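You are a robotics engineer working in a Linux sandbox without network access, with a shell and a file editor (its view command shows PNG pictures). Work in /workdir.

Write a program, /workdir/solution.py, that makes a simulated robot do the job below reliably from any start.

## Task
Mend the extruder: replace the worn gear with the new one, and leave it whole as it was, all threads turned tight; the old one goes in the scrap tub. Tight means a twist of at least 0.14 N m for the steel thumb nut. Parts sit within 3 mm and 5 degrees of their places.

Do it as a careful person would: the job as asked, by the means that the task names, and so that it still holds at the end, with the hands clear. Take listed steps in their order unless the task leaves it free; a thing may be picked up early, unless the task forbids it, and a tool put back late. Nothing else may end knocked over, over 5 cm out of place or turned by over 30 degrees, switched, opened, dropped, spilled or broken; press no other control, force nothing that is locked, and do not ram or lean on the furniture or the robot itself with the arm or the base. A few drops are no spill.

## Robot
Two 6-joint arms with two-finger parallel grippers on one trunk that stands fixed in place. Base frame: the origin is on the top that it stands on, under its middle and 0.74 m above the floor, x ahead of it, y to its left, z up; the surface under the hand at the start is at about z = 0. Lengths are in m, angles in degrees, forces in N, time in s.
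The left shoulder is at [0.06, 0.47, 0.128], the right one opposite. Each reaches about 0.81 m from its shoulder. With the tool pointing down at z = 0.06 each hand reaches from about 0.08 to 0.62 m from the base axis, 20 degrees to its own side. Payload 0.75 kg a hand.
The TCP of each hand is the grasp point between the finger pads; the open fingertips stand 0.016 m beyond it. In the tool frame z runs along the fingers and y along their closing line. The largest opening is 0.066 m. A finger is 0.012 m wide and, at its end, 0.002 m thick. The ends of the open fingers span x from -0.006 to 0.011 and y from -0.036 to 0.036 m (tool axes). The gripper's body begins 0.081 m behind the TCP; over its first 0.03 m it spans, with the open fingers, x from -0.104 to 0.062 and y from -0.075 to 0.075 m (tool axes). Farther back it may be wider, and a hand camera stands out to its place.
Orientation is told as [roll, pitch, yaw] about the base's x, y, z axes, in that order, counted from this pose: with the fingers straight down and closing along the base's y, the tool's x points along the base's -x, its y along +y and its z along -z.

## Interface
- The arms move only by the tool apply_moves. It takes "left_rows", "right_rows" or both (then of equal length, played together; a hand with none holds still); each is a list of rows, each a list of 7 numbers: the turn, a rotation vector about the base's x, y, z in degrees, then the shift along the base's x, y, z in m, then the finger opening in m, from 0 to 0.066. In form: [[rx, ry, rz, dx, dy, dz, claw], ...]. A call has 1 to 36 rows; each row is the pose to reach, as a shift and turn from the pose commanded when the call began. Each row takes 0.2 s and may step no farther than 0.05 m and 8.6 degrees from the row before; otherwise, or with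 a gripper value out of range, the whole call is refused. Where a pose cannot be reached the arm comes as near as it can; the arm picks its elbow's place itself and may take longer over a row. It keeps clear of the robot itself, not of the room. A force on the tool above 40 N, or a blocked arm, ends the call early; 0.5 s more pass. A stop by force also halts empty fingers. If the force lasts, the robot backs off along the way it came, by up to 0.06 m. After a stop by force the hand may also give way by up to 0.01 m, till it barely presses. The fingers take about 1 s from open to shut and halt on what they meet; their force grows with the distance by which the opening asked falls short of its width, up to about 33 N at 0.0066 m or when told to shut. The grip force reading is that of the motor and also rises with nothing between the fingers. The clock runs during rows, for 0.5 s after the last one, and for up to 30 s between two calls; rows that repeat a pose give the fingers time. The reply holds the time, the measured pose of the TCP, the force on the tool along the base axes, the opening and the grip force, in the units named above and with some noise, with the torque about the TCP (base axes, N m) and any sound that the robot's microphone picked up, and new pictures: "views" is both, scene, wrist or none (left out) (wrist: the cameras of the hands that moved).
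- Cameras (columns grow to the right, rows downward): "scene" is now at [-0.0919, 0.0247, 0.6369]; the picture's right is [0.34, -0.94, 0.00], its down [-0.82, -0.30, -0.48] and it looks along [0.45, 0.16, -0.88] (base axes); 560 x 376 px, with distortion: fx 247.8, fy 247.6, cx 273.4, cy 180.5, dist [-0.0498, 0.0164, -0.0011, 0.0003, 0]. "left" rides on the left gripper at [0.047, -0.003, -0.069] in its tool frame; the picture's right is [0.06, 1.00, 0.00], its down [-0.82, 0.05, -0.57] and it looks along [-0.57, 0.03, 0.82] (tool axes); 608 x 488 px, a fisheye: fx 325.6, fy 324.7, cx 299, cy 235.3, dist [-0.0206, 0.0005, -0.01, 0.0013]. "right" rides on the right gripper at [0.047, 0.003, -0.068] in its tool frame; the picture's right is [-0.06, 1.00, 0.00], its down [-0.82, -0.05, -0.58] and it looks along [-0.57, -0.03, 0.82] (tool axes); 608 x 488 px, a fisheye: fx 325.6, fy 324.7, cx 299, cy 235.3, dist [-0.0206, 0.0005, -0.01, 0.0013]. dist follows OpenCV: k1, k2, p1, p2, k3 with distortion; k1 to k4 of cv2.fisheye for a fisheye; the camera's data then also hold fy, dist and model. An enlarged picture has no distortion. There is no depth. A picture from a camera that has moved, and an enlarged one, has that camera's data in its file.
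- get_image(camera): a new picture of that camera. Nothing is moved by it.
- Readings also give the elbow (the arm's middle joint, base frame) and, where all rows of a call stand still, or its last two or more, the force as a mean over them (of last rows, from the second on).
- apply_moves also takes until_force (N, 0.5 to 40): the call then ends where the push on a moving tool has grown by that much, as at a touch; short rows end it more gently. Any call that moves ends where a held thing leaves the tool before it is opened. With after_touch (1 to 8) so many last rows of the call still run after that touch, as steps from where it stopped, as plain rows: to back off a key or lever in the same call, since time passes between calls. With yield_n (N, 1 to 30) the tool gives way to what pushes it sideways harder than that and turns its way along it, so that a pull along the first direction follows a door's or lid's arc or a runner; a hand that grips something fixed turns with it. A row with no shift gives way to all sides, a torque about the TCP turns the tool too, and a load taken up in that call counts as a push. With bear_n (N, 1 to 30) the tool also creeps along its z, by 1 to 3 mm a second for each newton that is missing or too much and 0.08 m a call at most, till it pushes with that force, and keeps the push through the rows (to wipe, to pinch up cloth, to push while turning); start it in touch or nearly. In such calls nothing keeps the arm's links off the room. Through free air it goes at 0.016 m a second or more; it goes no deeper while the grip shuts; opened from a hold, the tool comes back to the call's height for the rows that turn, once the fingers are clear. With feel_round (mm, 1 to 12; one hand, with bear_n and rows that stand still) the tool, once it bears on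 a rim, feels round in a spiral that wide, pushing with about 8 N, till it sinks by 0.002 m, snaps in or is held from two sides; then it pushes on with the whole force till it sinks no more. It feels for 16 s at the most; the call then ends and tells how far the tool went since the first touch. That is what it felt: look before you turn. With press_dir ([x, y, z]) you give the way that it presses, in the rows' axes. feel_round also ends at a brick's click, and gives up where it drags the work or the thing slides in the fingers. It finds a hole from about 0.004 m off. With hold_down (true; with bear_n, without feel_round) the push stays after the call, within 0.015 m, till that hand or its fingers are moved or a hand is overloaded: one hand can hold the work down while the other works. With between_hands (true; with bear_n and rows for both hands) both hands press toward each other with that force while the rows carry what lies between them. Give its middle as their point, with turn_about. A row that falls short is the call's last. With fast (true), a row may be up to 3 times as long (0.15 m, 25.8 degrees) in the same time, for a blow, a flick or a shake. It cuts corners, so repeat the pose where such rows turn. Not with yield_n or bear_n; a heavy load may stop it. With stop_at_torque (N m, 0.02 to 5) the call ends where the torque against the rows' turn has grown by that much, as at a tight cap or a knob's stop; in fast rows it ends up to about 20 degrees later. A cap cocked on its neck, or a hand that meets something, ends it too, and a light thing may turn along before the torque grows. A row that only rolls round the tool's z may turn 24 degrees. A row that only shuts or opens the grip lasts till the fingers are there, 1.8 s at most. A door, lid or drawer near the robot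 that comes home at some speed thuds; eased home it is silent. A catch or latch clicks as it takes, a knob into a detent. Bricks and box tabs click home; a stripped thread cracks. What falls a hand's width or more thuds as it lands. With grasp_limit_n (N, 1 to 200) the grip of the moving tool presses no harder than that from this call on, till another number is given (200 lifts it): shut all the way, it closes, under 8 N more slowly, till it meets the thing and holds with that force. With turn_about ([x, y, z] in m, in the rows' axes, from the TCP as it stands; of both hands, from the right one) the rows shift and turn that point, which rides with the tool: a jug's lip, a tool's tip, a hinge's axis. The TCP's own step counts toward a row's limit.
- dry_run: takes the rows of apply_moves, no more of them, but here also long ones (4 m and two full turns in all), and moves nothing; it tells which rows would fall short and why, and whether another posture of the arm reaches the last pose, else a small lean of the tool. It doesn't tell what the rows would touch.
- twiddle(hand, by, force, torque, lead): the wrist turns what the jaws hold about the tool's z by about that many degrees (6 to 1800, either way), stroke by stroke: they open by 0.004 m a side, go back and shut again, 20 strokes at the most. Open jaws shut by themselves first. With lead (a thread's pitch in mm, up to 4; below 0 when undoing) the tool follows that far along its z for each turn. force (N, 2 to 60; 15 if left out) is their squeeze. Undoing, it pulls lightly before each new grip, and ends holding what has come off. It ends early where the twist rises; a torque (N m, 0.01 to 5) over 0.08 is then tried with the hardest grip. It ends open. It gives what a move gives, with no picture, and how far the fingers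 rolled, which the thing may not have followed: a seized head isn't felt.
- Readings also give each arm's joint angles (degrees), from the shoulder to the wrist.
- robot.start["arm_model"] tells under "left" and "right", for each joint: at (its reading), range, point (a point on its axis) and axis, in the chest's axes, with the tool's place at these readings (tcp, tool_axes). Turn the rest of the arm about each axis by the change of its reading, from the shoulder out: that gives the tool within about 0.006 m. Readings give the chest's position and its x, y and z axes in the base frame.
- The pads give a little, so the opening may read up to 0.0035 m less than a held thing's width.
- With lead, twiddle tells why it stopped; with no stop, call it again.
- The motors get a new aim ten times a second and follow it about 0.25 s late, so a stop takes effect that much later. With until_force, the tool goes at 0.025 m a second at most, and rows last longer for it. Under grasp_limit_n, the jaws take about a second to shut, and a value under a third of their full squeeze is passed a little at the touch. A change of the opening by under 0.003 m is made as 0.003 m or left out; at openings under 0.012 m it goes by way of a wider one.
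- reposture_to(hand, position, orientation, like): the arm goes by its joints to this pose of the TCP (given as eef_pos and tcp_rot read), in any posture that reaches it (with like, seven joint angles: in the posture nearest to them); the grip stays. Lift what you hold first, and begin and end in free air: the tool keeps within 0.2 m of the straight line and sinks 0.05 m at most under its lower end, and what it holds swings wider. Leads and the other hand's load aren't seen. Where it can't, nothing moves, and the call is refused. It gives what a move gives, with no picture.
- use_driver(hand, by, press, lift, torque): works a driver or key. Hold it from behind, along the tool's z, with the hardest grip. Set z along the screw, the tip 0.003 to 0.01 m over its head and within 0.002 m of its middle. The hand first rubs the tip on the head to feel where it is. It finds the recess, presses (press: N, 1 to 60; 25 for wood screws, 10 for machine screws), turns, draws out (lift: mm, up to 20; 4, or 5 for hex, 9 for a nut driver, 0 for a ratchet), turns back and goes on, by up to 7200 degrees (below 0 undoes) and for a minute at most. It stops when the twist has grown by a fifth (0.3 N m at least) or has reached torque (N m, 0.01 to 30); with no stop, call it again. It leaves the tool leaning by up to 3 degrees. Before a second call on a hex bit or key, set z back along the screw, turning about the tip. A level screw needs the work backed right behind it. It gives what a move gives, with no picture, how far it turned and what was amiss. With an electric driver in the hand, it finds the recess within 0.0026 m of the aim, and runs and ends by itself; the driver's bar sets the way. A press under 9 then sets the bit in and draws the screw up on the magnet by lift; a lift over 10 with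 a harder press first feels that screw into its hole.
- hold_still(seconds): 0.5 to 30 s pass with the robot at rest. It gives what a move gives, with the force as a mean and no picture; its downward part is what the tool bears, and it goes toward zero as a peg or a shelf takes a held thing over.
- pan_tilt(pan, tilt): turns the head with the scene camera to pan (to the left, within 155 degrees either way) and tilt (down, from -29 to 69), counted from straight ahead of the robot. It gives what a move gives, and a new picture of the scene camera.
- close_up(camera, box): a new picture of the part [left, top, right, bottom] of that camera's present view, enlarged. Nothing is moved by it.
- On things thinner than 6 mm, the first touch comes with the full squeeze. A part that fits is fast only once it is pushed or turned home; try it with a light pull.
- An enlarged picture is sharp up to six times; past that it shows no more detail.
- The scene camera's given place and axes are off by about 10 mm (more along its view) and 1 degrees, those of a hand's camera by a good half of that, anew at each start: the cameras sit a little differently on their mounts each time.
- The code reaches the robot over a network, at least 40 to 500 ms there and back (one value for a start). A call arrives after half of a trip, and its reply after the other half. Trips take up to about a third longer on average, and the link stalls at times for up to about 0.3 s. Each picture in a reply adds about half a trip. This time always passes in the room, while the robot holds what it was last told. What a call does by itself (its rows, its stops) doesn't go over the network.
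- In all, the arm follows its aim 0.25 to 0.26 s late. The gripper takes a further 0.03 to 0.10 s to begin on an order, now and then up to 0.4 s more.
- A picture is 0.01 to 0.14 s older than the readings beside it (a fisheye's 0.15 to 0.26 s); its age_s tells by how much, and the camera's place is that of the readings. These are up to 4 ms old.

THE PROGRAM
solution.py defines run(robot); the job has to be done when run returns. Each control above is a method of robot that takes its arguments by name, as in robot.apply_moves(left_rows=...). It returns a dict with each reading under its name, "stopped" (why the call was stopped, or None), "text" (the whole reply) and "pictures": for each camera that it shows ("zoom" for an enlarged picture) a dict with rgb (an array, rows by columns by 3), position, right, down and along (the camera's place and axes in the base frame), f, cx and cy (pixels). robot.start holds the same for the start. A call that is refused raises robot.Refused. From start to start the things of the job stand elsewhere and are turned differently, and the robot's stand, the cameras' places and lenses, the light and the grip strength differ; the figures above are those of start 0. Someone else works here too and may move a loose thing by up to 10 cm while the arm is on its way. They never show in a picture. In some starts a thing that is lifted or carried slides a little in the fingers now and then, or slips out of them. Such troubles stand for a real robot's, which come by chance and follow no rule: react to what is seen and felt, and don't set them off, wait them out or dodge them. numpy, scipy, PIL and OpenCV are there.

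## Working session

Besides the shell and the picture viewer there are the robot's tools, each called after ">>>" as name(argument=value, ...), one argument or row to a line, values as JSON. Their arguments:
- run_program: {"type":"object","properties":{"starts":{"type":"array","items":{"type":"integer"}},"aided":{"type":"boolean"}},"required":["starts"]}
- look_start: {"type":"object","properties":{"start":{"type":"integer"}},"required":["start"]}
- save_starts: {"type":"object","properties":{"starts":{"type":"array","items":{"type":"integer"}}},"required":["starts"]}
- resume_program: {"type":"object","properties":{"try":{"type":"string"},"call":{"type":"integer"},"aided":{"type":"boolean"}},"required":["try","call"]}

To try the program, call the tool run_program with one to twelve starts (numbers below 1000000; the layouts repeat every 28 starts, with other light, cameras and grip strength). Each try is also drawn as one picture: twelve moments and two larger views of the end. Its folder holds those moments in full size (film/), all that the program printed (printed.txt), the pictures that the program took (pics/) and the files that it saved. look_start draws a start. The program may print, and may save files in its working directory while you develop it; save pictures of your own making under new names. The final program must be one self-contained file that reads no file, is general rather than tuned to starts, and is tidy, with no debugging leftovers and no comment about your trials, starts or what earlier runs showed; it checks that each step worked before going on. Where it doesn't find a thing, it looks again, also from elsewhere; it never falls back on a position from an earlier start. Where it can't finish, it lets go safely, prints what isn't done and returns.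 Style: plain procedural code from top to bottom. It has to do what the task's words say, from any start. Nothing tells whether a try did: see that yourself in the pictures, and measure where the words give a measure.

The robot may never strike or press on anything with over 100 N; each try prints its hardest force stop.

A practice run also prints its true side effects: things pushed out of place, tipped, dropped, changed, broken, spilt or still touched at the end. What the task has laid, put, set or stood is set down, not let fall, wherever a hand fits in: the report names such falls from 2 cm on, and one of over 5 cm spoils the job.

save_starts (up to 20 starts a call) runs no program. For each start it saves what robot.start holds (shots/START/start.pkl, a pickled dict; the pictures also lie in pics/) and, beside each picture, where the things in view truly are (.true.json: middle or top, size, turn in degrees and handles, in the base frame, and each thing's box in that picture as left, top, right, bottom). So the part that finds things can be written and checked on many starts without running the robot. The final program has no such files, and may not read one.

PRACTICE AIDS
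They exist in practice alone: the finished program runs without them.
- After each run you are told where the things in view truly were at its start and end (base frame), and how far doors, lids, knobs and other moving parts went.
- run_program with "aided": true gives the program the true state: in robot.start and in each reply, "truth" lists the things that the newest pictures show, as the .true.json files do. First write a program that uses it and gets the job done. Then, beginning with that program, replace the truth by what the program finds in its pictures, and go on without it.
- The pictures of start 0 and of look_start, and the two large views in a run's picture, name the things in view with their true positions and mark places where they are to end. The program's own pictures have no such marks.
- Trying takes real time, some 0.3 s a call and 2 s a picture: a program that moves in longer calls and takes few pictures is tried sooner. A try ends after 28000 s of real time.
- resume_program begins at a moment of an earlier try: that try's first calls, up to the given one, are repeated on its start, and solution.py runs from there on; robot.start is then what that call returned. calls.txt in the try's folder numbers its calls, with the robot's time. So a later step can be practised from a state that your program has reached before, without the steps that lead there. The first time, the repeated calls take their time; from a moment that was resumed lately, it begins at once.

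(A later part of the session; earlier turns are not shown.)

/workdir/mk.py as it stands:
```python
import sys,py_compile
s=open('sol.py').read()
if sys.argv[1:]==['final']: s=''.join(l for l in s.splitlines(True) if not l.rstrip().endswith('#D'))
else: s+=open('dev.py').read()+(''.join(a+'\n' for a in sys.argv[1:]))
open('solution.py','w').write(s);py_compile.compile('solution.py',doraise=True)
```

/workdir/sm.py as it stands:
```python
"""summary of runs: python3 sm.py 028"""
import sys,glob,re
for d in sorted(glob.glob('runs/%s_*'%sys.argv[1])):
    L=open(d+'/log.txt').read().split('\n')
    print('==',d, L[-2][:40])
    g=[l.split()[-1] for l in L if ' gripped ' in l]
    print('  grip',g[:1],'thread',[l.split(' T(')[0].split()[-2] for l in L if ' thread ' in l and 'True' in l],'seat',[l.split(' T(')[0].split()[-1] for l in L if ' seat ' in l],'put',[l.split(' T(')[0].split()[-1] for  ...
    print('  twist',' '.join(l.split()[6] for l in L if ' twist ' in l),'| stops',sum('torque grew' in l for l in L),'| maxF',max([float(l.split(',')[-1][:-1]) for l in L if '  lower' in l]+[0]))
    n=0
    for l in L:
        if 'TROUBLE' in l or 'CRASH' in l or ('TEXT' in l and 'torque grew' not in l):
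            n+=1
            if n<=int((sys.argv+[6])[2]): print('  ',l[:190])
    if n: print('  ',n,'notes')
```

```bash
cd /workdir && wc -l sol.py dev.py mk.py sm.py && sed -n 1,420p sol.py
```

```text
 1214 sol.py
   71 dev.py
    5 mk.py
   14 sm.py
 1304 total
"""Mend the extruder: strip the stack, scrap the worn gear, build it up again and tighten the nuts.

Lengths are in mm and angles in degrees. A pose is a 4 x 4 matrix, in the base frame unless said
otherwise. A step is a rotation vector and a shift, six numbers in the base's axes.
"""
import cv2
import numpy as np
from numpy.linalg import inv, norm
from scipy.spatial.transform import Rotation


# ---------------------------------------------------------------------------- poses and shapes

def pose(turn=(0, 0, 0), shift=(0, 0, 0)):
    T = np.eye(4)
    T[:3, :3] = Rotation.from_rotvec(np.radians(turn)).as_matrix()
    T[:3, 3] = shift
    return T


def at(x, y, z, yaw=0.):
    return pose((0, 0, yaw), (x, y, z))


def turn_of(T):
    return np.degrees(Rotation.from_matrix(T[:3, :3]).as_rotvec())


def yaw_of(T):
    return np.degrees(np.arctan2(-T[0, 1], T[1, 1]))


def tilt_of(T):
    return np.degrees(np.arccos(min(abs(T[2, 2]), 1.)))


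def wrap(angle):
    return (angle + 180) % 360 - 180


def carry(T, points):
    return np.asarray(points) @ T[:3, :3].T + T[:3, 3]


def nudge(T, step):
    return pose(turn_of(pose(step[:3]) @ T), T[:3, 3] + step[3:])


def gap(A, B):
    """The step that takes pose A to pose B."""
    return np.r_[turn_of(B @ inv(A)), B[:3, 3] - A[:3, 3]]


def raised(T, height):
    return at(0, 0, height) @ T


def apart(A, B):
    return norm(A[:2, 3] - B[:2, 3])


def ring(r, z, y=0.):
    a = np.radians(np.arange(0, 360, 7.5))
    return np.column_stack([r * np.cos(a), y + r * np.sin(a), np.full(len(a), z)])


def rod(r, low, high, y=0.):
    return np.vstack([ring(r, low, y), ring(r, high, y)])


def slab(half_x, half_y, low, high, corner=0., chamfer=0.):
    layers = []
    for inset, z in ((chamfer, low), (0, low + chamfer), (0, high - chamfer), (chamfer, high)):
        arc = ring(corner - inset, z)[:13:2] + [half_x - corner, half_y - corner, 0]
        layers += [arc * [sx, sy, 1] for sx in (-1, 1) for sy in (-1, 1)]
    return np.vstack(layers)


def lattice(xs, ys, zs):
    return np.array([[x, y, z] for x in xs for y in ys for z in zs], float)


# ---------------------------------------------------------------------------- what things look like
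# A model lists convex bodies from front to back: (kind of edge or None, corners, hides those behind).
# A part's origin is the middle of its underside, the extruder's is on the bench under the bridge.

STUD_Y, STUD_TIP, SHAFT_Y, SHAFT_TIP = 54., 107., -7.7, 93.2
NUT_DOWN, NUT_LOOSE, PITCH = 95., 100., .8
TIGHT = .14     # N m

GEAR = {'model': [('dark', ring(2.7, 27.5), False), ('any', rod(7.95, 18, 27.5), True),
                  ('any', ring(21, 17.8), True)],
        'rings': [(2.7, 27.5), (7.9, 27.5), (21, 17.8)],
        'half': (23.5, 23.5, 14), 'width': 16, 'grip': 24.5}
BEARING = {'model': [('light', ring(4.44, 8), False), ('dark', ring(6.31, 8), False)],
           'rings': [(4.44, 8), (6.31, 8)], 'half': (8, 8, 4), 'width': 16, 'grip': 6.5}
NUT = {'model': [('any', ring(3.3, 12.1), False), ('any', ring(8.67, 12.1), True)],
       'rings': [(3.3, 12.1), (8.67, 12.1)], 'half': (9, 9, 6), 'width': 18, 'grip': 7.5}
BRIDGE = {'model': [('dark', ring(2.93, 10, y), False) for y in (-STUD_Y, SHAFT_Y, STUD_Y)]
          + [('orange', slab(12, 64, 0, 10), True)],
          'half': (12, 64, 5), 'width': 24, 'grip': 7.}
SHAPE = {'right nut': NUT, 'left nut': NUT, 'bridge': BRIDGE, 'bearing': BEARING,
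         'worn gear': GEAR, 'new gear': GEAR}
# For each part: its y on the extruder, the height at which it rests there, and the tip of its pin.
SEAT = {'right nut': (-STUD_Y, NUT_LOOSE, STUD_TIP), 'left nut': (STUD_Y, NUT_LOOSE, STUD_TIP),
        'bridge': (0., 85., STUD_TIP), 'bearing': (SHAFT_Y, 76., SHAFT_TIP),
        'worn gear': (SHAFT_Y, 48., SHAFT_TIP), 'new gear': (SHAFT_Y, 48., SHAFT_TIP)}

# The robot. Points of a finger are in the tool frame, with y counted from its inner face.
SHOULDER = {'right': np.array([60., -470., 128.]), 'left': np.array([60., 470., 128.])}
FINGER_TIP = np.array([[8.39, 0, 16], [-1.38, -.16, 15.68], [8.39, 1.57, 16], [-16.45, 4.08, -25],
                       [12.42, 11.17, -5]])
FINGER = [np.array([[8.39, 0, 16], [-1.38, -.16, 15.68], [8.39, 1.57, 16], [-25, 6.5, -48],
                    [16.3, 20.3, -25], [15, 4, -25]]),
          np.array([[-25, 6.5, -48], [20, 6, -25], [22, 20, -22], [22, 70, -22], [-25, 70, -48]])]
GRIPPER = np.vstack([lattice((-17, 13), (-27, 27), (-10,)), lattice((-25, 18), (-55, -35, 35, 55), (-45,)),
                     lattice((-20, 30), range(-75, 76, 25), (-81, -105)),
                     lattice((62,), (-20, 20), (-60, -100)),
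                     lattice((-55, -80, -104), (-28, 0, 28), (-90,)), lattice((-118,), (-28, 0, 28), (-120,)),
                     ring(50, -200)[::6]])
PAD = np.array([2.5, 0., 12.])      # where the fingers hold a thing
WRIST, ARM_LENGTH = 200., 598.      # from the TCP back to the wrist, and from there to the shoulder at most
TRAVEL = 175.                       # commanded height at which a carried part clears the extruder
WALL = 330.                         # the gripper stays short of this x
HAND_VIEW = (140, 40, 460, 340)
BENCH = (-130., 290., -440., 440.)  # x and y limits of the area that is searched

NOW = {}        # the newest readings
ARM = {}        # for each hand: commanded pose, calibration and what it holds
ROOM = {}       # extruder, tub, leaflet, free bench and the scene camera's calibration
PLACE = {}      # where each part was last seen
MOUNTED = set()


def extruder_model():
    """The extruder with the parts that are on it."""
    model = []
    for nut in ('right nut', 'left nut'):
        y = SEAT[nut][0]
        if nut in MOUNTED:
            model.append((None, rod(9, NUT_DOWN, NUT_LOOSE + 12, y), True))
        else:
            model.append(('any', np.vstack([ring(1.5, STUD_TIP, y), rod(2.53, 96, 105.5, y)]), True))
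    if 'bridge' in MOUNTED:
        model.append(('orange', slab(12, 64, 85, 95), True))
    else:
        model.append(('any', ring(1.7, SHAFT_TIP, SHAFT_Y), False))
    if MOUNTED & {'worn gear', 'new gear'}:
        model += [(None, rod(24, 58, 66, SHAFT_Y), True), (None, rod(8, 66, 84, SHAFT_Y), True)]
    return model + [('blue', rod(6.4, 48, 85, y), True) for y in (-STUD_Y, STUD_Y)] + [
        (None, slab(5, 40, 48, 57) + [25, -14, 0], True),
        ('blue', slab(30.08, 63.95, 42.3, 48.3, 5.5, .8), True),
        ('plate', slab(45.2, 80.3, 1.2, 5.2, 5.6, .8), True)]


def seat_of(part, z=None):
    y, rest, _ = SEAT[part]
    return ROOM['extruder'] @ at(0, y, rest if z is None else z)


# ---------------------------------------------------------------------------- vision

def ramp(value, zero, one):
    return np.clip((value - zero) / (one - zero), 0, 1)


def likeness(kind, rgb):
    """How much these colours look like this kind of surface, from 0 to 1."""
    level = np.log(rgb + 8.)
    red, blue = level[..., 0] - level[..., 1], level[..., 2] - level[..., 1]
    if kind == 'blue':
        return ramp(blue - red, .35, .65)
    if kind == 'orange':
        return ramp(red, .42, .6) * ramp(-blue, .2, .45)
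    if kind == 'red':
        return ramp(red, .6, .8) * ramp(-blue, .45, .25)
    return ramp(-blue, .17, .3) * ramp(red, .55, .45)


def edge_gate(kind, inside, outside):
    """How well the colours on the two sides suit this kind of edge."""
    if kind in ('blue', 'orange'):
        return likeness(kind, inside) * (1 - likeness(kind, outside))
    if kind == 'plate':
        return (1 - likeness('wood', inside)) * (1 - likeness('blue', inside)) * likeness('wood', outside)
    if kind == 'finger':
        return ramp(inside.max(-1), 110, 70) * ramp(outside.max(-1) - inside.max(-1), 10, 40)
    if kind == 'dark':
        return ramp(outside.mean(-1) / (inside.mean(-1) + 5), 1.15, 1.6)
    if kind == 'light':
        return edge_gate('dark', outside, inside)
    return 1.


def project(pic, points):
    q = carry(inv(pic['eye']), points)
    return q[..., :2] / np.maximum(q[..., 2:], 1.) * pic['f'] + [pic['cx'], pic['cy']]


def sample(image, pixels):
    pixels = pixels.astype('f4')
    return cv2.remap(image, pixels[..., 0], pixels[..., 1], cv2.INTER_LINEAR)


def hide(mask, pixels):
    hull = cv2.convexHull(np.clip(pixels, -9000, 9000).round().astype(np.int32))
    cv2.fillConvexPoly(mask, hull, 1)
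    cv2.polylines(mask, [hull], True, 1, 8)


def outlines(pic, model, T, spacing):
    """For each body: its kind of edge, and the visible points of its outline with their normals."""
    hidden = pic['hidden'].copy()
    found = []
    for kind, corners, hides in model:
        pixels = project(pic, carry(T, corners))
        if kind:
            first = cv2.convexHull(pixels.astype('f4'), returnPoints=False)[:, 0]
            second = np.roll(first, -1)
            side = pixels[second] - pixels[first]
            length = norm(side, axis=1) + 1e-9
            ends = np.r_[0, np.cumsum(length)]
            count = int(np.clip(ends[-1] / spacing, 16, 600))
            along = (np.arange(count) + .5) * ends[-1] / count
            k = np.searchsorted(ends, along) - 1
            share = ((along - ends[k]) / length[k])[:, None]
            points = corners[first[k]] * (1 - share) + corners[second[k]] * share
            normals = side[k, ::-1] * [1, -1] / length[k, None]
            where = project(pic, carry(T, points))
            seen = (where > 8).all(1) & (where < np.array(hidden.shape[::-1]) - 9).all(1)
            seen[seen] = hidden[where[seen, 1].astype(int), where[seen, 0].astype(int)] == 0
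            if seen.any():
                found.append((kind, points[seen], normals[seen], where[seen]))
        if hides:
            hide(hidden, pixels)
    return found


def find_edges(pic, kind, where, normals, reach):
    """The best edge of this kind within reach along each normal, and how far it is to be trusted."""
    line = where[:, None] + normals[:, None] * np.arange(-reach - 5, reach + 6)[:, None]
    across = (normals[:, ::-1] * [1.5, -1.5])[:, None]
    profile = sum(sample(pic['rgb'], line + k * across) for k in (-1, 0, 1)) / 3
    shifted = [profile[:, k:k + 2 * reach + 3] for k in range(9)]
    slope = norm(shifted[3] - shifted[5], axis=2) * (np.minimum(shifted[2], shifted[6]).max(2) > 0)
    score = slope * edge_gate(kind, sum(shifted[:3]) / 3, sum(shifted[6:]) / 3)
    score = score[:, 1:-1] * (slope[:, 1:-1] >= np.maximum(slope[:, :-2], slope[:, 2:]))
    best = np.argmax(score * (1 - .5 * (np.arange(-reach, reach + 1) / (reach + 1)) ** 2), 1)
    rows = np.arange(len(where))
    before, peak, after = (slope[rows, best + k] for k in range(3))
    fine = np.clip(.5 * (before - after) / np.minimum(before - 2 * peak + after, -1e-6), -.5, .5)
    return where + normals * (best - reach + fine)[:, None], ramp(score[rows, best], 6, 25)


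def fit(pic, model, T, slack, reaches=(10, 6, 3, 3), spacing=4):
    """Lay a model on the picture's edges, starting at pose T, which may be off by about slack
    (degrees, mm). Gives the pose, and the number and share of outline points that found their edge."""
    start, eye = T, pic['eye']
    stiffness = 1 / np.repeat(slack, 3) ** 2.
    for reach in reaches:
        bodies = [(points, normals) + find_edges(pic, kind, where, normals, reach)
                  for kind, points, normals, where in outlines(pic, model, T, spacing)]
        if not bodies:
            return T, 0, 0.
        points, normals, edges, trust = (np.concatenate(column) for column in zip(*bodies))
        for k in range(6):
            world = carry(T, points)
            q = carry(inv(eye), world)
            miss = ((edges - project(pic, world)) * normals).sum(1)
            pull = np.column_stack([normals, -(normals * q[:, :2]).sum(1) / q[:, 2]]) @ eye[:3, :3].T
            pull *= pic['f'] / q[:, 2:]
            J = np.hstack([np.radians(np.cross(world - T[:3, 3], pull)), pull])
            scale = max(.6, reach * .6 * .7 ** k)
            weight = trust / (scale + miss ** 2 / scale) ** 2
            T = nudge(T, np.linalg.solve(J.T @ (J * weight[:, None]) + np.diag(stiffness),
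                                         J.T @ (weight * miss) + stiffness * gap(T, start)))
    good = (trust > .3) & (abs(miss) < 1.3)
    return T, int(good.sum()), float(good.mean())


def best_shift(pic, model, T, shifts):
    """The pose, of T moved by these shifts, at which the outlines part the right colours best."""
    image = cv2.GaussianBlur(pic['rgb'], (0, 0), 1.5)
    total = np.zeros(len(shifts))
    for kind, points, normals, _ in outlines(pic, model, T, 12):
        if kind != 'any':
            where = project(pic, carry(T, points)[None] + shifts[:, None])
            inside, outside = sample(image, where - 6 * normals), sample(image, where + 6 * normals)
            total += (edge_gate(kind, inside, outside) * (outside.max(-1) > 0)).sum(1)
    return at(*shifts[np.argmax(total)]) @ T


def plane(area, z, cell):
    """A grid of points at height z; its rows go along x and its columns along y."""
    x, y = np.meshgrid(np.arange(area[0], area[1], cell), np.arange(area[2], area[3], cell), indexing='ij')
    return np.dstack([x, y, np.full(x.shape, float(z))])


def top_view(pics, points):
    """The colours at these points, each from the first picture that shows it, and which are shown."""
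    image, shown = np.zeros(points.shape, 'f4'), np.zeros(points.shape[:2], bool)
    for pic in pics:
        where = project(pic, points)
        colour = sample(pic['rgb'], where)
        new = ~shown & (sample(1 - pic['hidden'].astype('f4'), where) > .99) & (colour.max(2) > 0)
        image[new] = colour[new]
        shown |= new
    return image, shown


def patches(pics, kind, area, z, least):
    """Poses of the patches of this colour at height z that cover so many square mm, largest first.
    A pose's y runs along the patch."""
    points = plane(area, z, 1.)
    mask = (likeness(kind, top_view(pics, points)[0]) > .5).astype('u1')
    mask = cv2.morphologyEx(mask, cv2.MORPH_CLOSE, np.ones((5, 5)))
    contours = cv2.findContours(mask, cv2.RETR_EXTERNAL, cv2.CHAIN_APPROX_NONE)[0]
    found = []
    for contour in sorted(contours, key=cv2.contourArea, reverse=True):
        if cv2.contourArea(contour) > least:
            corners = cv2.boxPoints(cv2.minAreaRect(contour))[:, ::-1] + points[0, 0, :2]
            side = max(corners[1] - corners[0], corners[2] - corners[1], key=norm)
            found.append(at(*corners.mean(0), z, np.degrees(np.arctan(-side[0] / (side[1] + 1e-9)))))
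    return found


def ring_centres(pics, rings, area, z, cell, count):
    """Poses on a surface at height z where the pictures best show these rings (radius, height)."""
    total = 0.
    for radius, height in rings:
        image, shown = top_view(pics, plane(area, z + height, cell))
        level = cv2.GaussianBlur(np.log(image + 20), (0, 0), .8)
        dx, dy = np.gradient(level, axis=(0, 1))
        strength = (dx ** 2 + dy ** 2).sum(2) + .001
        field = ((dx + 1j * dy) ** 2).sum(2) / strength * cv2.erode(shown.astype('u1'), np.ones((7, 7)))
        size = int(radius / cell) + 4
        x, y = np.mgrid[-size:size + 1, -size:size + 1]
        band = np.exp(-(np.hypot(x, y) - radius / cell) ** 2 / 2)
        kernel = band / band.sum() * np.exp(2j * np.arctan2(y, x))
        total = total + cv2.filter2D(field.real, -1, kernel.real) + cv2.filter2D(field.imag, -1, kernel.imag)
    peaks = np.argwhere((total == cv2.dilate(total, np.ones((15, 15)))) & (total > .1 * len(rings)))
    peaks = sorted(peaks, key=lambda p: -total[p[0], p[1]])[:count]
    return [at(area[0] + i * cell, area[2] + j * cell, z) for i, j in peaks]


def colour_suits(pic, part, T):
    """Tells the parts apart whose edges are alike."""
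    def colour(r, z):
        return np.median(sample(pic['rgb'], project(pic, carry(T, ring(r, z)))[None])[0], axis=0)
    if SHAPE[part] is GEAR:
        red, _, blue = colour(5.5, 28)
        return (blue > .6 * red) == (part == 'new gear')
    if SHAPE[part] is NUT:
        top = colour(5.4, 12).mean()
        return top > .6 * min(colour(3.9, 12).mean(), colour(7.3, 12).mean())
    return True


def confirm(pic, part, guesses, slack):
    """The best fit of the part from these guesses, or None where none is convincing."""
    best, most = None, 0.
    for guess in guesses:
        T, count, share = fit(pic, SHAPE[part]['model'], guess, slack, (8, 5, 3, 3), 3)
        log('  fit', part, brief(T), count, round(share, 2), bool(colour_suits(pic, part, T)))  #D
        least = {'worn gear': .4, 'new gear': .5}.get(part, .7)
        if count >= 25 and share > least and count * share > most and colour_suits(pic, part, T):
            best, most = T, count * share
    return best


def around(T, reach):
    return T[0, 3] - reach, T[0, 3] + reach, T[1, 3] - reach, T[1, 3] + reach


def guesses_for(pics, part, area, z, cell):
    """Where in the area the part might stand on a surface at height z, likeliest first."""
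    if part == 'bridge':
        return [T @ at(0, 0, -10, yaw) for T in patches(pics, 'orange', area, z + 10, 1000)[:3]
                for yaw in (0, 180)]
    others = [other for other in PLACE if other != part and other not in MOUNTED]
    return [T for T in ring_centres(pics, SHAPE[part]['rings'], area, z, cell, 8)
            if not any(apart(T, PLACE[other]) < min(SHAPE[other]['half'][:2]) for other in others)][:5]


# ---------------------------------------------------------------------------- moving an arm

def measured(hand):
    """The tool's pose as the motors tell it."""
    turn = Rotation.from_euler('xyz', NOW[hand + '_tcp_rot'], degrees=True).as_rotvec()
    return pose(np.degrees(turn), 1000 * np.array(NOW[hand + '_eef_pos'])) @ pose((0, 180, 0))


def other_than(hand):
    return 'left' if hand == 'right' else 'right'


def facing(hand):
    """The yaw at which the hand's camera looks along the extruder, from its own side."""
    return 90 if hand == 'right' else -90


def opening(hand):
    return 1000 * NOW[hand + '_width']


def heading(hand, T):
    """The direction from the shoulder to the wrist when the tool is at T."""
    x, y, _ = carry(T, (0, 0, -WRIST)) - SHOULDER[hand]
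    return np.degrees(np.arctan2(y, x))


def roll_of(hand, T):
    return wrap(yaw_of(T) - heading(hand, T))


def reading_error(hand, T):
    """The step from the measured to the true pose near T. Its turn swings round with the arm."""
    error = ARM[hand]['error']
    return np.r_[carry(at(0, 0, 0, heading(hand, T)), error[:3]), error[3:]]
```

```bash
cd /workdir && sed -n 420,830p sol.py
```

```text
def tool(hand):
    """The tool's true pose."""
    return nudge(measured(hand), reading_error(hand, measured(hand)))


def command_for(hand, T):
    return nudge(T, -reading_error(hand, T))


def stance(point, yaw, lean=0.):
    """The tool pose with its pads at the point, the fingers leaning away from the camera's side."""
    return at(*point, yaw) @ pose((0, 180 - lean, 0)) @ at(*-PAD)


def between(hand, A, B, mm=25., degrees=8.):
    """Poses from A to B, turning the way round that keeps the wrist within its range."""
    spin = roll_of(hand, B) - roll_of(hand, A) + wrap(heading(hand, B) - heading(hand, A))
    spin = np.array([0, 0, spin, 0, 0, 0])
    rest = gap(nudge(A, spin), B)
    count = int(max(norm(rest[3:]) / mm, (norm(spin) + norm(rest[:3])) / degrees)) + 1
    return [nudge(nudge(A, spin * s), rest * s) for s in np.arange(1, count + 1) / count]


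def rows_for(hand, commands):
    arm = ARM[hand]
    return [(np.r_[gap(arm['aim'], T), arm['width']] / [1, 1, 1, 1000, 1000, 1000, 1000]).tolist()
            for T in commands]


def send(robot, hand, commands, width=None, torque=None):
    """Run through these commanded poses. Tells whether the torque ended it; any other stop is an error."""
    arm = ARM[hand]
    arm['width'] = arm['width'] if width is None else width
    arm['parked'] = False
    options = {} if torque is None else {'stop_at_torque': torque}
    for k in range(0, len(commands), 36):
        batch = commands[k:k + 36]
        NOW.update(robot.apply_moves(**{hand + '_rows': rows_for(hand, batch)}, **options))
        trouble = NOW['stopped'] or ('the arm fell short' if 'out of reach' in NOW['text'] else None)
        arm['aim'] = measured(hand) if trouble else batch[-1]
        if trouble and torque and 'torque' in trouble:
            return True
        if trouble:
            raise RuntimeError(trouble)
    return False


def follow(robot, hand, commands, mm=25.):
    """Go in straight lines from one commanded pose to the next, and come to rest."""
    path = [ARM[hand]['aim']]
    for T in commands:
        path += between(hand, path[-1], T, mm)
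    send(robot, hand, path[1:] + path[-1:])


def fingers(robot, hand, width):
    send(robot, hand, [ARM[hand]['aim']], width)


def rise(robot, hand, height, mm=12.):
    """Go straight up until the tool truly is at this height."""
    for _ in range(3):
        if tool(hand)[2, 3] > height:
            return
        goal = command_for(hand, tool(hand))[2, 3] + height - tool(hand)[2, 3]
        follow(robot, hand, [raised(ARM[hand]['aim'], max(goal + 20 - ARM[hand]['aim'][2, 3], 8))], mm)


def reset_aim(robot, hand):
    """Rows are relative. Name the present pose outright, so that the commanded pose is known exactly."""
    aim = ARM[hand]['aim']
    angles = Rotation.from_matrix((aim @ pose((0, 180, 0)))[:3, :3]).as_euler('xyz', degrees=True)
    NOW.update(robot.reposture_to(hand=hand, position=(aim[:3, 3] / 1000).tolist(),
                                  orientation=angles.tolist(), like=NOW[hand + '_joint angles']))
    if NOW['stopped']:
        ARM[hand]['aim'] = measured(hand)
        raise RuntimeError(NOW['stopped'])


def in_lane(T):
    """The pose moved to the line over the extruder, along which the hand may turn freely."""
    return pose(turn_of(T), (ROOM['extruder'][0, 3], np.clip(T[1, 3], -290, 290), TRAVEL))


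def route(hand, T):
    """Commanded poses that lead to the true pose T: up, along the lane and down."""
    here, there = ARM[hand]['aim'], command_for(hand, T)
    if apart(here, there) < 25 and norm(gap(here, there)[:3]) < 15:
        return [raised(there, max(here[2, 3] - there[2, 3], 0)), there]
    return [raised(here, max(TRAVEL - here[2, 3], 0)), in_lane(here), in_lane(there),
            raised(there, max(TRAVEL - there[2, 3], 0)), there]


def park(robot, hand):
    """Take the hand up and aside, clear of the other arm and of the scene camera's view."""
    arm = ARM[hand]
    if arm['parked']:
        return
    side = np.sign(SHOULDER[hand][1])
    rest = at(140, 300 * side, 345, -90 * side) @ pose((0, 180, 0))
    if 'extruder' in ROOM:
        rise(robot, hand, TRAVEL - 20)
        way = [in_lane(arm['aim']), raised(in_lane(rest), 90)]
    else:
        high = raised(arm['aim'], max(350 - arm['aim'][2, 3], 0))
        back = at(-40, 0, 0) @ high
        way = [high, back, pose(turn_of(rest), back[:3, 3])]
        if back[1, 3] * side > 400:
            way += [pose(turn_of(rest), (235, y * side, 350)) for y in (530, 410) if y < back[1, 3] * side]
    follow(robot, hand, way + [rest])
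    reset_aim(robot, hand)
    arm['parked'] = True


def travel(robot, hand, T):
    park(robot, other_than(hand))
    if len(route(hand, T)) > 2:
        rise(robot, hand, TRAVEL - 20)
    follow(robot, hand, route(hand, T))


def approach(robot, hand, T, tolerance, point=np.eye(4), tries=6):
    """Bring a point of the tool to where it would be with the tool at T.

    The joints' friction leaves the tool off its command by an amount that depends on how it came.
    So it comes the same way each time, and the command is corrected by what was left."""
    arm = ARM[hand]
    outward = at(0, 0, 0, heading(hand, T))
    command = nudge(command_for(hand, T), np.r_[0, 0, 0, carry(outward, (.2, -1.2, 2.5))])
    for attempt in range(tries):
        way = [nudge(command, np.r_[0, 0, 3 * side, carry(outward, (-4 * s, 6 * side, 30 * s))])
               for s in (1, 1, .8, .6, .44, .3, .2, .12, .06, 0) for side in [ramp(s, .3, 1)]]
        clear = raised(arm['aim'], max(way[0][2, 3] - arm['aim'][2, 3], 0))
        send(robot, hand, between(hand, arm['aim'], clear) + between(hand, clear, way[0]) + way[1:])
        miss = gap(tool(hand) @ point, T @ point)
        log('  approach', miss.round(2))  #D
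        if norm(miss[3:5]) < tolerance and abs(miss[2]) < max(tolerance, .4) and -4 < miss[5] < 2:
            return True
        command = nudge(command, miss * [0, 0, 1, 1, 1, 1] * (1 if attempt == 0 else .7))
    return False


def lower(robot, hand, z, point=np.eye(4), stride=3., beyond=0., push=7.):
    """Let a point of the tool down to height z, and in short steps so far beyond.
    Tells whether it met something: the force grew by push, or the tool stopped following."""
    arm = ARM[hand]
    heights, forces, asked = [(tool(hand) @ point)[2, 3]], [], []
    while heights[-1] > z - beyond + .5:
        asked.append(np.clip(.8 * (heights[-1] - z), min(stride, 1.5), stride))
        send(robot, hand, [raised(arm['aim'], -asked[-1] * s) for s in (.5, 1)])
        heights.append((tool(hand) @ point)[2, 3])
        forces.append(NOW[hand + '_ft_force'][2])
        log('  lower', (tool(hand) @ point)[:3, 3].round(1), gap(measured(hand), arm['aim'])[3:].round(1), NOW[hand + '_ft_force'])  #D
        back = np.searchsorted(np.cumsum(asked[::-1]), 5) + 1
        stalled = back <= len(asked) and heights[-1 - back] - heights[-1] < .25 * sum(asked[-back:])
        if stalled or forces[-1] > max(np.median(forces[:3]), 3) + push:
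            return True
    return False


# ---------------------------------------------------------------------------- choosing how to hold the hand

def obstacles(ignored):
    """Boxes (pose, half sizes) that the gripper has to keep clear of."""
    boxes = [(ROOM['extruder'] @ at(0, 0, 33), (32, 66, 33)), (ROOM['extruder'] @ at(0, 0, 56), (12, 64, 56))]
    boxes.append((at(WALL + 500, 0, 0), (500, 2000, 2000)))
    if 'leaflet' in ROOM:
        boxes.append(ROOM['leaflet'])
    if 'tub' in ROOM and ignored != 'tub':
        boxes.append((raised(ROOM['tub'], -15), (45, 60, 15)))
    return boxes + [(T @ at(0, 0, SHAPE[part]['half'][2]), SHAPE[part]['half'])
                    for part, T in PLACE.items() if part != ignored and part not in MOUNTED]


def clearance(T, boxes):
    """The least distance of the gripper from the boxes; below 0 where it is in one."""
    least = np.inf
    for box, half in boxes:
        beyond = abs(carry(inv(box) @ T, GRIPPER)) - half
        least = min(least, (norm(np.maximum(beyond, 0), axis=1) + np.minimum(beyond.max(1), 0)).min())
    return least


def within_reach(hand, T):
    wrist = carry(raised(T, max(TRAVEL - T[2, 3], 0)), (0, 0, -WRIST)) - SHOULDER[hand]
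    return norm(wrist) < ARM_LENGTH and norm(wrist[:2]) > 110 and abs(roll_of(hand, T)) < 155


def passable(robot, hand, T):
    """Asks the robot whether the arm gets to T, with a little room to spare."""
    inward = at(*carry(at(0, 0, 0, heading(hand, T)), (-7, 0, -3)))
    path = [ARM[hand]['aim']]
    for command in route(hand, raised(T, 40)) + [inward @ command_for(hand, T)]:
        path += between(hand, path[-1], command, 150, 40)
    return 'short' not in robot.dry_run(**{hand + '_rows': rows_for(hand, path[1:])})['text']


def choose(robot, options, ignored=None):
    """Of the options (drawback, hand, tool pose), the hand and pose with most room that can be reached."""
    boxes = obstacles(ignored)
    ranked = []
    for drawback, hand, T in options:
        if within_reach(hand, T):
            above = raised(T, max(TRAVEL - 20 - T[2, 3], 0))
            way = between(hand, raised(in_lane(T), -20), above, 40) + between(hand, above, T, 60)
            room = min(clearance(step, boxes) for step in way)
            ranked.append((drawback + .02 * abs(roll_of(hand, T)) - min(room, 15), hand, T, room))
    for _, hand, T, room in sorted(ranked, key=lambda option: option[0])[:120]:
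        park(robot, other_than(hand))
        if room > -10 and passable(robot, hand, T):
            log('choose', hand, brief(T), 'roll', round(roll_of(hand, T)), 'room', round(room, 1))  #D
            return hand, T
    raise RuntimeError('no hand gets there')


def lean_to_reach(hand, point):
    """The leans of the fingers with which the hand reaches the point."""
    x, y, _ = point - SHOULDER[hand]
    return [lean for lean in (0, 6, -6, 12, -12, 17, -17, 22, -22, -30)
            if within_reach(hand, stance(point, np.degrees(np.arctan2(y, x)), lean))]


# ---------------------------------------------------------------------------- looking

def camera_pose(shot):
    axes = Rotation.from_matrix(np.array([shot['right'], shot['down'], shot['along']]).T)
    return pose(np.degrees(axes.as_rotvec()), 1000 * np.array(shot['position']))


def close_up(robot, camera, box):
    shot = robot.close_up(camera=camera, box=[int(edge) for edge in box])['pictures']['zoom']
    return {'rgb': shot['rgb'].astype('f4'), 'hidden': np.zeros(shot['rgb'].shape[:2], 'u1'),
            'f': shot['f'], 'cx': shot['cx'], 'cy': shot['cy'], 'eye': camera_pose(shot)}


def scene_picture(robot, area, z=0.):
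    """An enlarged picture of this area from the scene camera."""
    where = project(ROOM['head'], lattice(area[:2], area[2:], (0, z)))
    size = ROOM['head']['size']
    pic = close_up(robot, 'scene', np.r_[np.maximum(where.min(0), 0), np.minimum(where.max(0), size)])
    pic['eye'] = ROOM['scene error'] @ pic['eye']
    keep('scene', pic)  #D
    return pic


def both_fingers(hand, points):
    return [(points + [0, opening(hand) / 2, 0]) * [1, side, 1] for side in (-1, 1)]


def hand_picture(robot, hand):
    """A picture from the hand's camera, with the fingers masked. The first one also tells, from the
    fingers' edges, how the camera sits on its mount."""
    arm = ARM[hand]
    pic = close_up(robot, hand, HAND_VIEW)
    if not arm['mount known']:
        pic['eye'] = arm['mount']
        model = [('finger', points, False) for points in both_fingers(hand, FINGER_TIP)]
        span = np.arange(-24, 25, 1.5)
        T = best_shift(pic, model, np.eye(4), lattice(span, span, range(-24, 25, 4)) @ arm['mount'][:3, :3].T)
        T, count, share = fit(pic, model, T, (.7, 10), (12, 8, 5, 3, 3), 5)
        log('mount', hand, count, round(share, 2), gap(np.eye(4), T).round(2))  #D
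        if count > 100:
            arm['mount'], arm['mount known'] = inv(T) @ arm['mount'], True
    pic['eye'] = tool(hand) @ arm['mount']
    for body in FINGER:
        for points in both_fingers(hand, body):
            hide(pic['hidden'], project(pic, carry(tool(hand), points)))
    keep(hand, pic)  #D
    return pic


def take_bearings(pic, hand):
    """Learn from the extruder in the picture where the hand truly is."""
    arm, model = ARM[hand], extruder_model()
    span = range(-8, 9, 2) if arm['sighted'] else range(-40, 41, 2)
    T = best_shift(pic, model, ROOM['extruder'], lattice(span, span, (0,)))
    T = fit(pic, model, T, (5, 10), (20, 14, 10), 6)[0]
    T, count, share = fit(pic, model, T, (5, 10), (10, 6, 3, 3), 5)
    true = ROOM['extruder'] @ inv(T) @ tool(hand)
    log('bearings', hand, count, round(share, 2), 'change', gap(tool(hand), true).round(2))  #D
    keep('bearings', pic, model, T)  #D
    if count < 110 or share < .5:
        arm['sighted'] = False
        raise RuntimeError('the %s hand does not see the extruder well' % hand)
    error = gap(measured(hand), true)
    arm['error'] = np.r_[carry(at(0, 0, 0, -heading(hand, true)), error[:3]), error[3:]]
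    arm['sighted'] = True
    pic['eye'] = tool(hand) @ arm['mount']


def get_acquainted(robot, hand):
    """Before a hand works, it looks at the extruder."""
    arm = ARM[hand]
    if arm['sighted'] and arm['mount known']:
        return
    side = np.sign(SHOULDER[hand][1])
    for x, y in ((0, 40), (-20, 60), (15, 20), (0, 90)):
        point = carry(ROOM['extruder'], (x, y * side, 150))
        travel(robot, hand, stance(point, -90 * side, lean_to_reach(hand, point)[0]))
        if not arm['holds']:
            fingers(robot, hand, 30)
        try:
            take_bearings(hand_picture(robot, hand), hand)
        except RuntimeError:
            continue
        if arm['mount known']:
            return
    raise RuntimeError('the %s hand cannot find the extruder' % hand)


def look_at(robot, hand, part):
    """Find the part with the hand's camera, near where it is thought to be."""
    pic, guess = hand_picture(robot, hand), PLACE[part]
    if part in MOUNTED:
        take_bearings(pic, hand)
        heights = range(-6, 7, 2) if SHAPE[part] is NUT else (0, 3)
        T = confirm(pic, part, [raised(guess, z) for z in heights], (.5, 2))
    else:
        slack = (3, 5) if part == 'bridge' else (1, 5)
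        T = confirm(pic, part, [guess], slack)
        if T is None or apart(T, guess) > 3:
            T = confirm(pic, part, [guess] + guesses_for([pic], part, around(guess, 110), guess[2, 3], .5), slack)
    log('look', part, brief(T), truth(part))  #D
    if T is None:
        MOUNTED.discard(part)
        del PLACE[part]
        raise RuntimeError('the %s is not where it was' % part)
    keep('part', pic, SHAPE[part]['model'], T)  #D
    PLACE[part] = T
    return T


def look_in_hand(robot, hand):
    """Measure how the part lies in the fingers."""
    arm = ARM[hand]
    pic, part = hand_picture(robot, hand), arm['holds']
    guess = tool(hand) @ arm['grip']
    T = confirm(pic, part, [guess], (3, 3))
    if T is None or norm(gap(guess, T)[3:]) > 1.5:
        shifts = lattice((-6, -3, 0, 3, 6), (0,), (-3, 0, 3, 6))
        T = confirm(pic, part, [tool(hand) @ at(*shift) @ arm['grip'] for shift in shifts], (6, 4))
    if T is None:
        raise RuntimeError('the %s does not lie well in the fingers' % part)
    log('in hand', part, gap(guess, T).round(2), brief(T), truth(part))  #D
    keep('held', pic, SHAPE[part]['model'], T)  #D
    arm['grip'] = inv(tool(hand)) @ T


def find_extruder(robot):
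    """Find the extruder with the scene camera, and correct that camera's pose by it."""
    for pan in (0, 12, -12):
        shot = robot.pan_tilt(pan=pan, tilt=68)['pictures']['scene']
        ROOM['head'] = {'eye': camera_pose(shot), 'size': shot['rgb'].shape[1::-1],
                        'f': shot['f'], 'cx': shot['cx'], 'cy': shot['cy']}
        ROOM['scene error'] = np.eye(4)
        wide = scene_picture(robot, (-50, 250, -280, 280), 100)
        for bridge in sorted(patches([wide], 'orange', BENCH, 90, 1200), key=lambda T: T[0, 3]):
            pic = scene_picture(robot, around(bridge, 90), 100)
            span = range(-20, 21, 2)
            T = best_shift(pic, extruder_model(), raised(bridge, -90), lattice(span, span, (0,)))
            T, count, share = fit(pic, extruder_model(), T, (1, 12), (14, 10, 6, 3, 3))
            log('extruder', brief(T), count, round(share, 2))  #D
            keep('extruder', pic, extruder_model(), T)  #D
            if count > 120 and share > .55:
                ROOM['extruder'] = at(T[0, 3], T[1, 3], 0, yaw_of(T))
                ROOM['scene error'] = ROOM['extruder'] @ inv(T)
                return
    raise RuntimeError('the extruder was not found')


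def find_leaflet(points, wood):
    """The leaflet stands behind the extruder and leans back. Its foot is where the bare bench ends."""
    x, y = points[:, 0, 0], points[0, :, 1]
    covered = ~wood & (cv2.blur(wood.astype('f4'), (1, 30), anchor=(0, 0)) < .2)
    covered[x < ROOM['extruder'][0, 3] + 52] = False
    foot = np.where(covered.any(0), x[covered.argmax(0)], np.inf)
    lines = [(start, slope) for start in np.arange(140, 250, 2.) for slope in np.arange(-.3, .3, .01)]
    start, slope = max(lines, key=lambda line: (abs(foot - line[0] - line[1] * y) < 3).sum())
    on_it = y[abs(foot - start - slope * y) < 4]
    ROOM.pop('leaflet', None)
    if len(on_it) > 60:
        middle = max(y, key=lambda c: (abs(on_it - c) < 210).sum() - .1 * abs(on_it.mean() - c))
        front = at(start + slope * middle, middle, 0, -np.degrees(np.arctan(slope)))
        ROOM['leaflet'] = (front @ pose((0, 15, 0)) @ at(40, 0, 147), (40, 212, 147))
        log('leaflet', brief(front @ at(77, 0, 0)), len(on_it), truth('leaflet'))  #D


def survey(robot):
    """With the hands out of the way, find the tub, the leaflet and the free bench. Gives the pictures."""
    for hand in ARM:
        park(robot, hand)
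    pics = [scene_picture(robot, BENCH[:2] + span) for span in ((BENCH[2], 10), (-10, BENCH[3]))]
    for tub in patches(pics, 'red', BENCH, 30, 4000)[:1]:
        ROOM['tub'] = tub
        log('tub', brief(tub), truth('scrap tub'))  #D
    points = plane(BENCH, 0, 2.)
    image = top_view(pics, points)[0]
    wood = cv2.medianBlur((likeness('wood', image) > .5).astype('u1'), 3) > 0
    find_leaflet(points, wood)
    ROOM['bench'] = (points, wood)
    keep_map(image, wood)  #D
    return pics


def search(robot, part, pics=None):
    """Find a part whose place is not known: with the scene camera, and else with the hands' cameras."""
    pics = pics or survey(robot)
    for guess in guesses_for(pics, part, BENCH, 0, .8):
        pic = scene_picture(robot, around(guess, 80 if part == 'bridge' else 45), 30)
```

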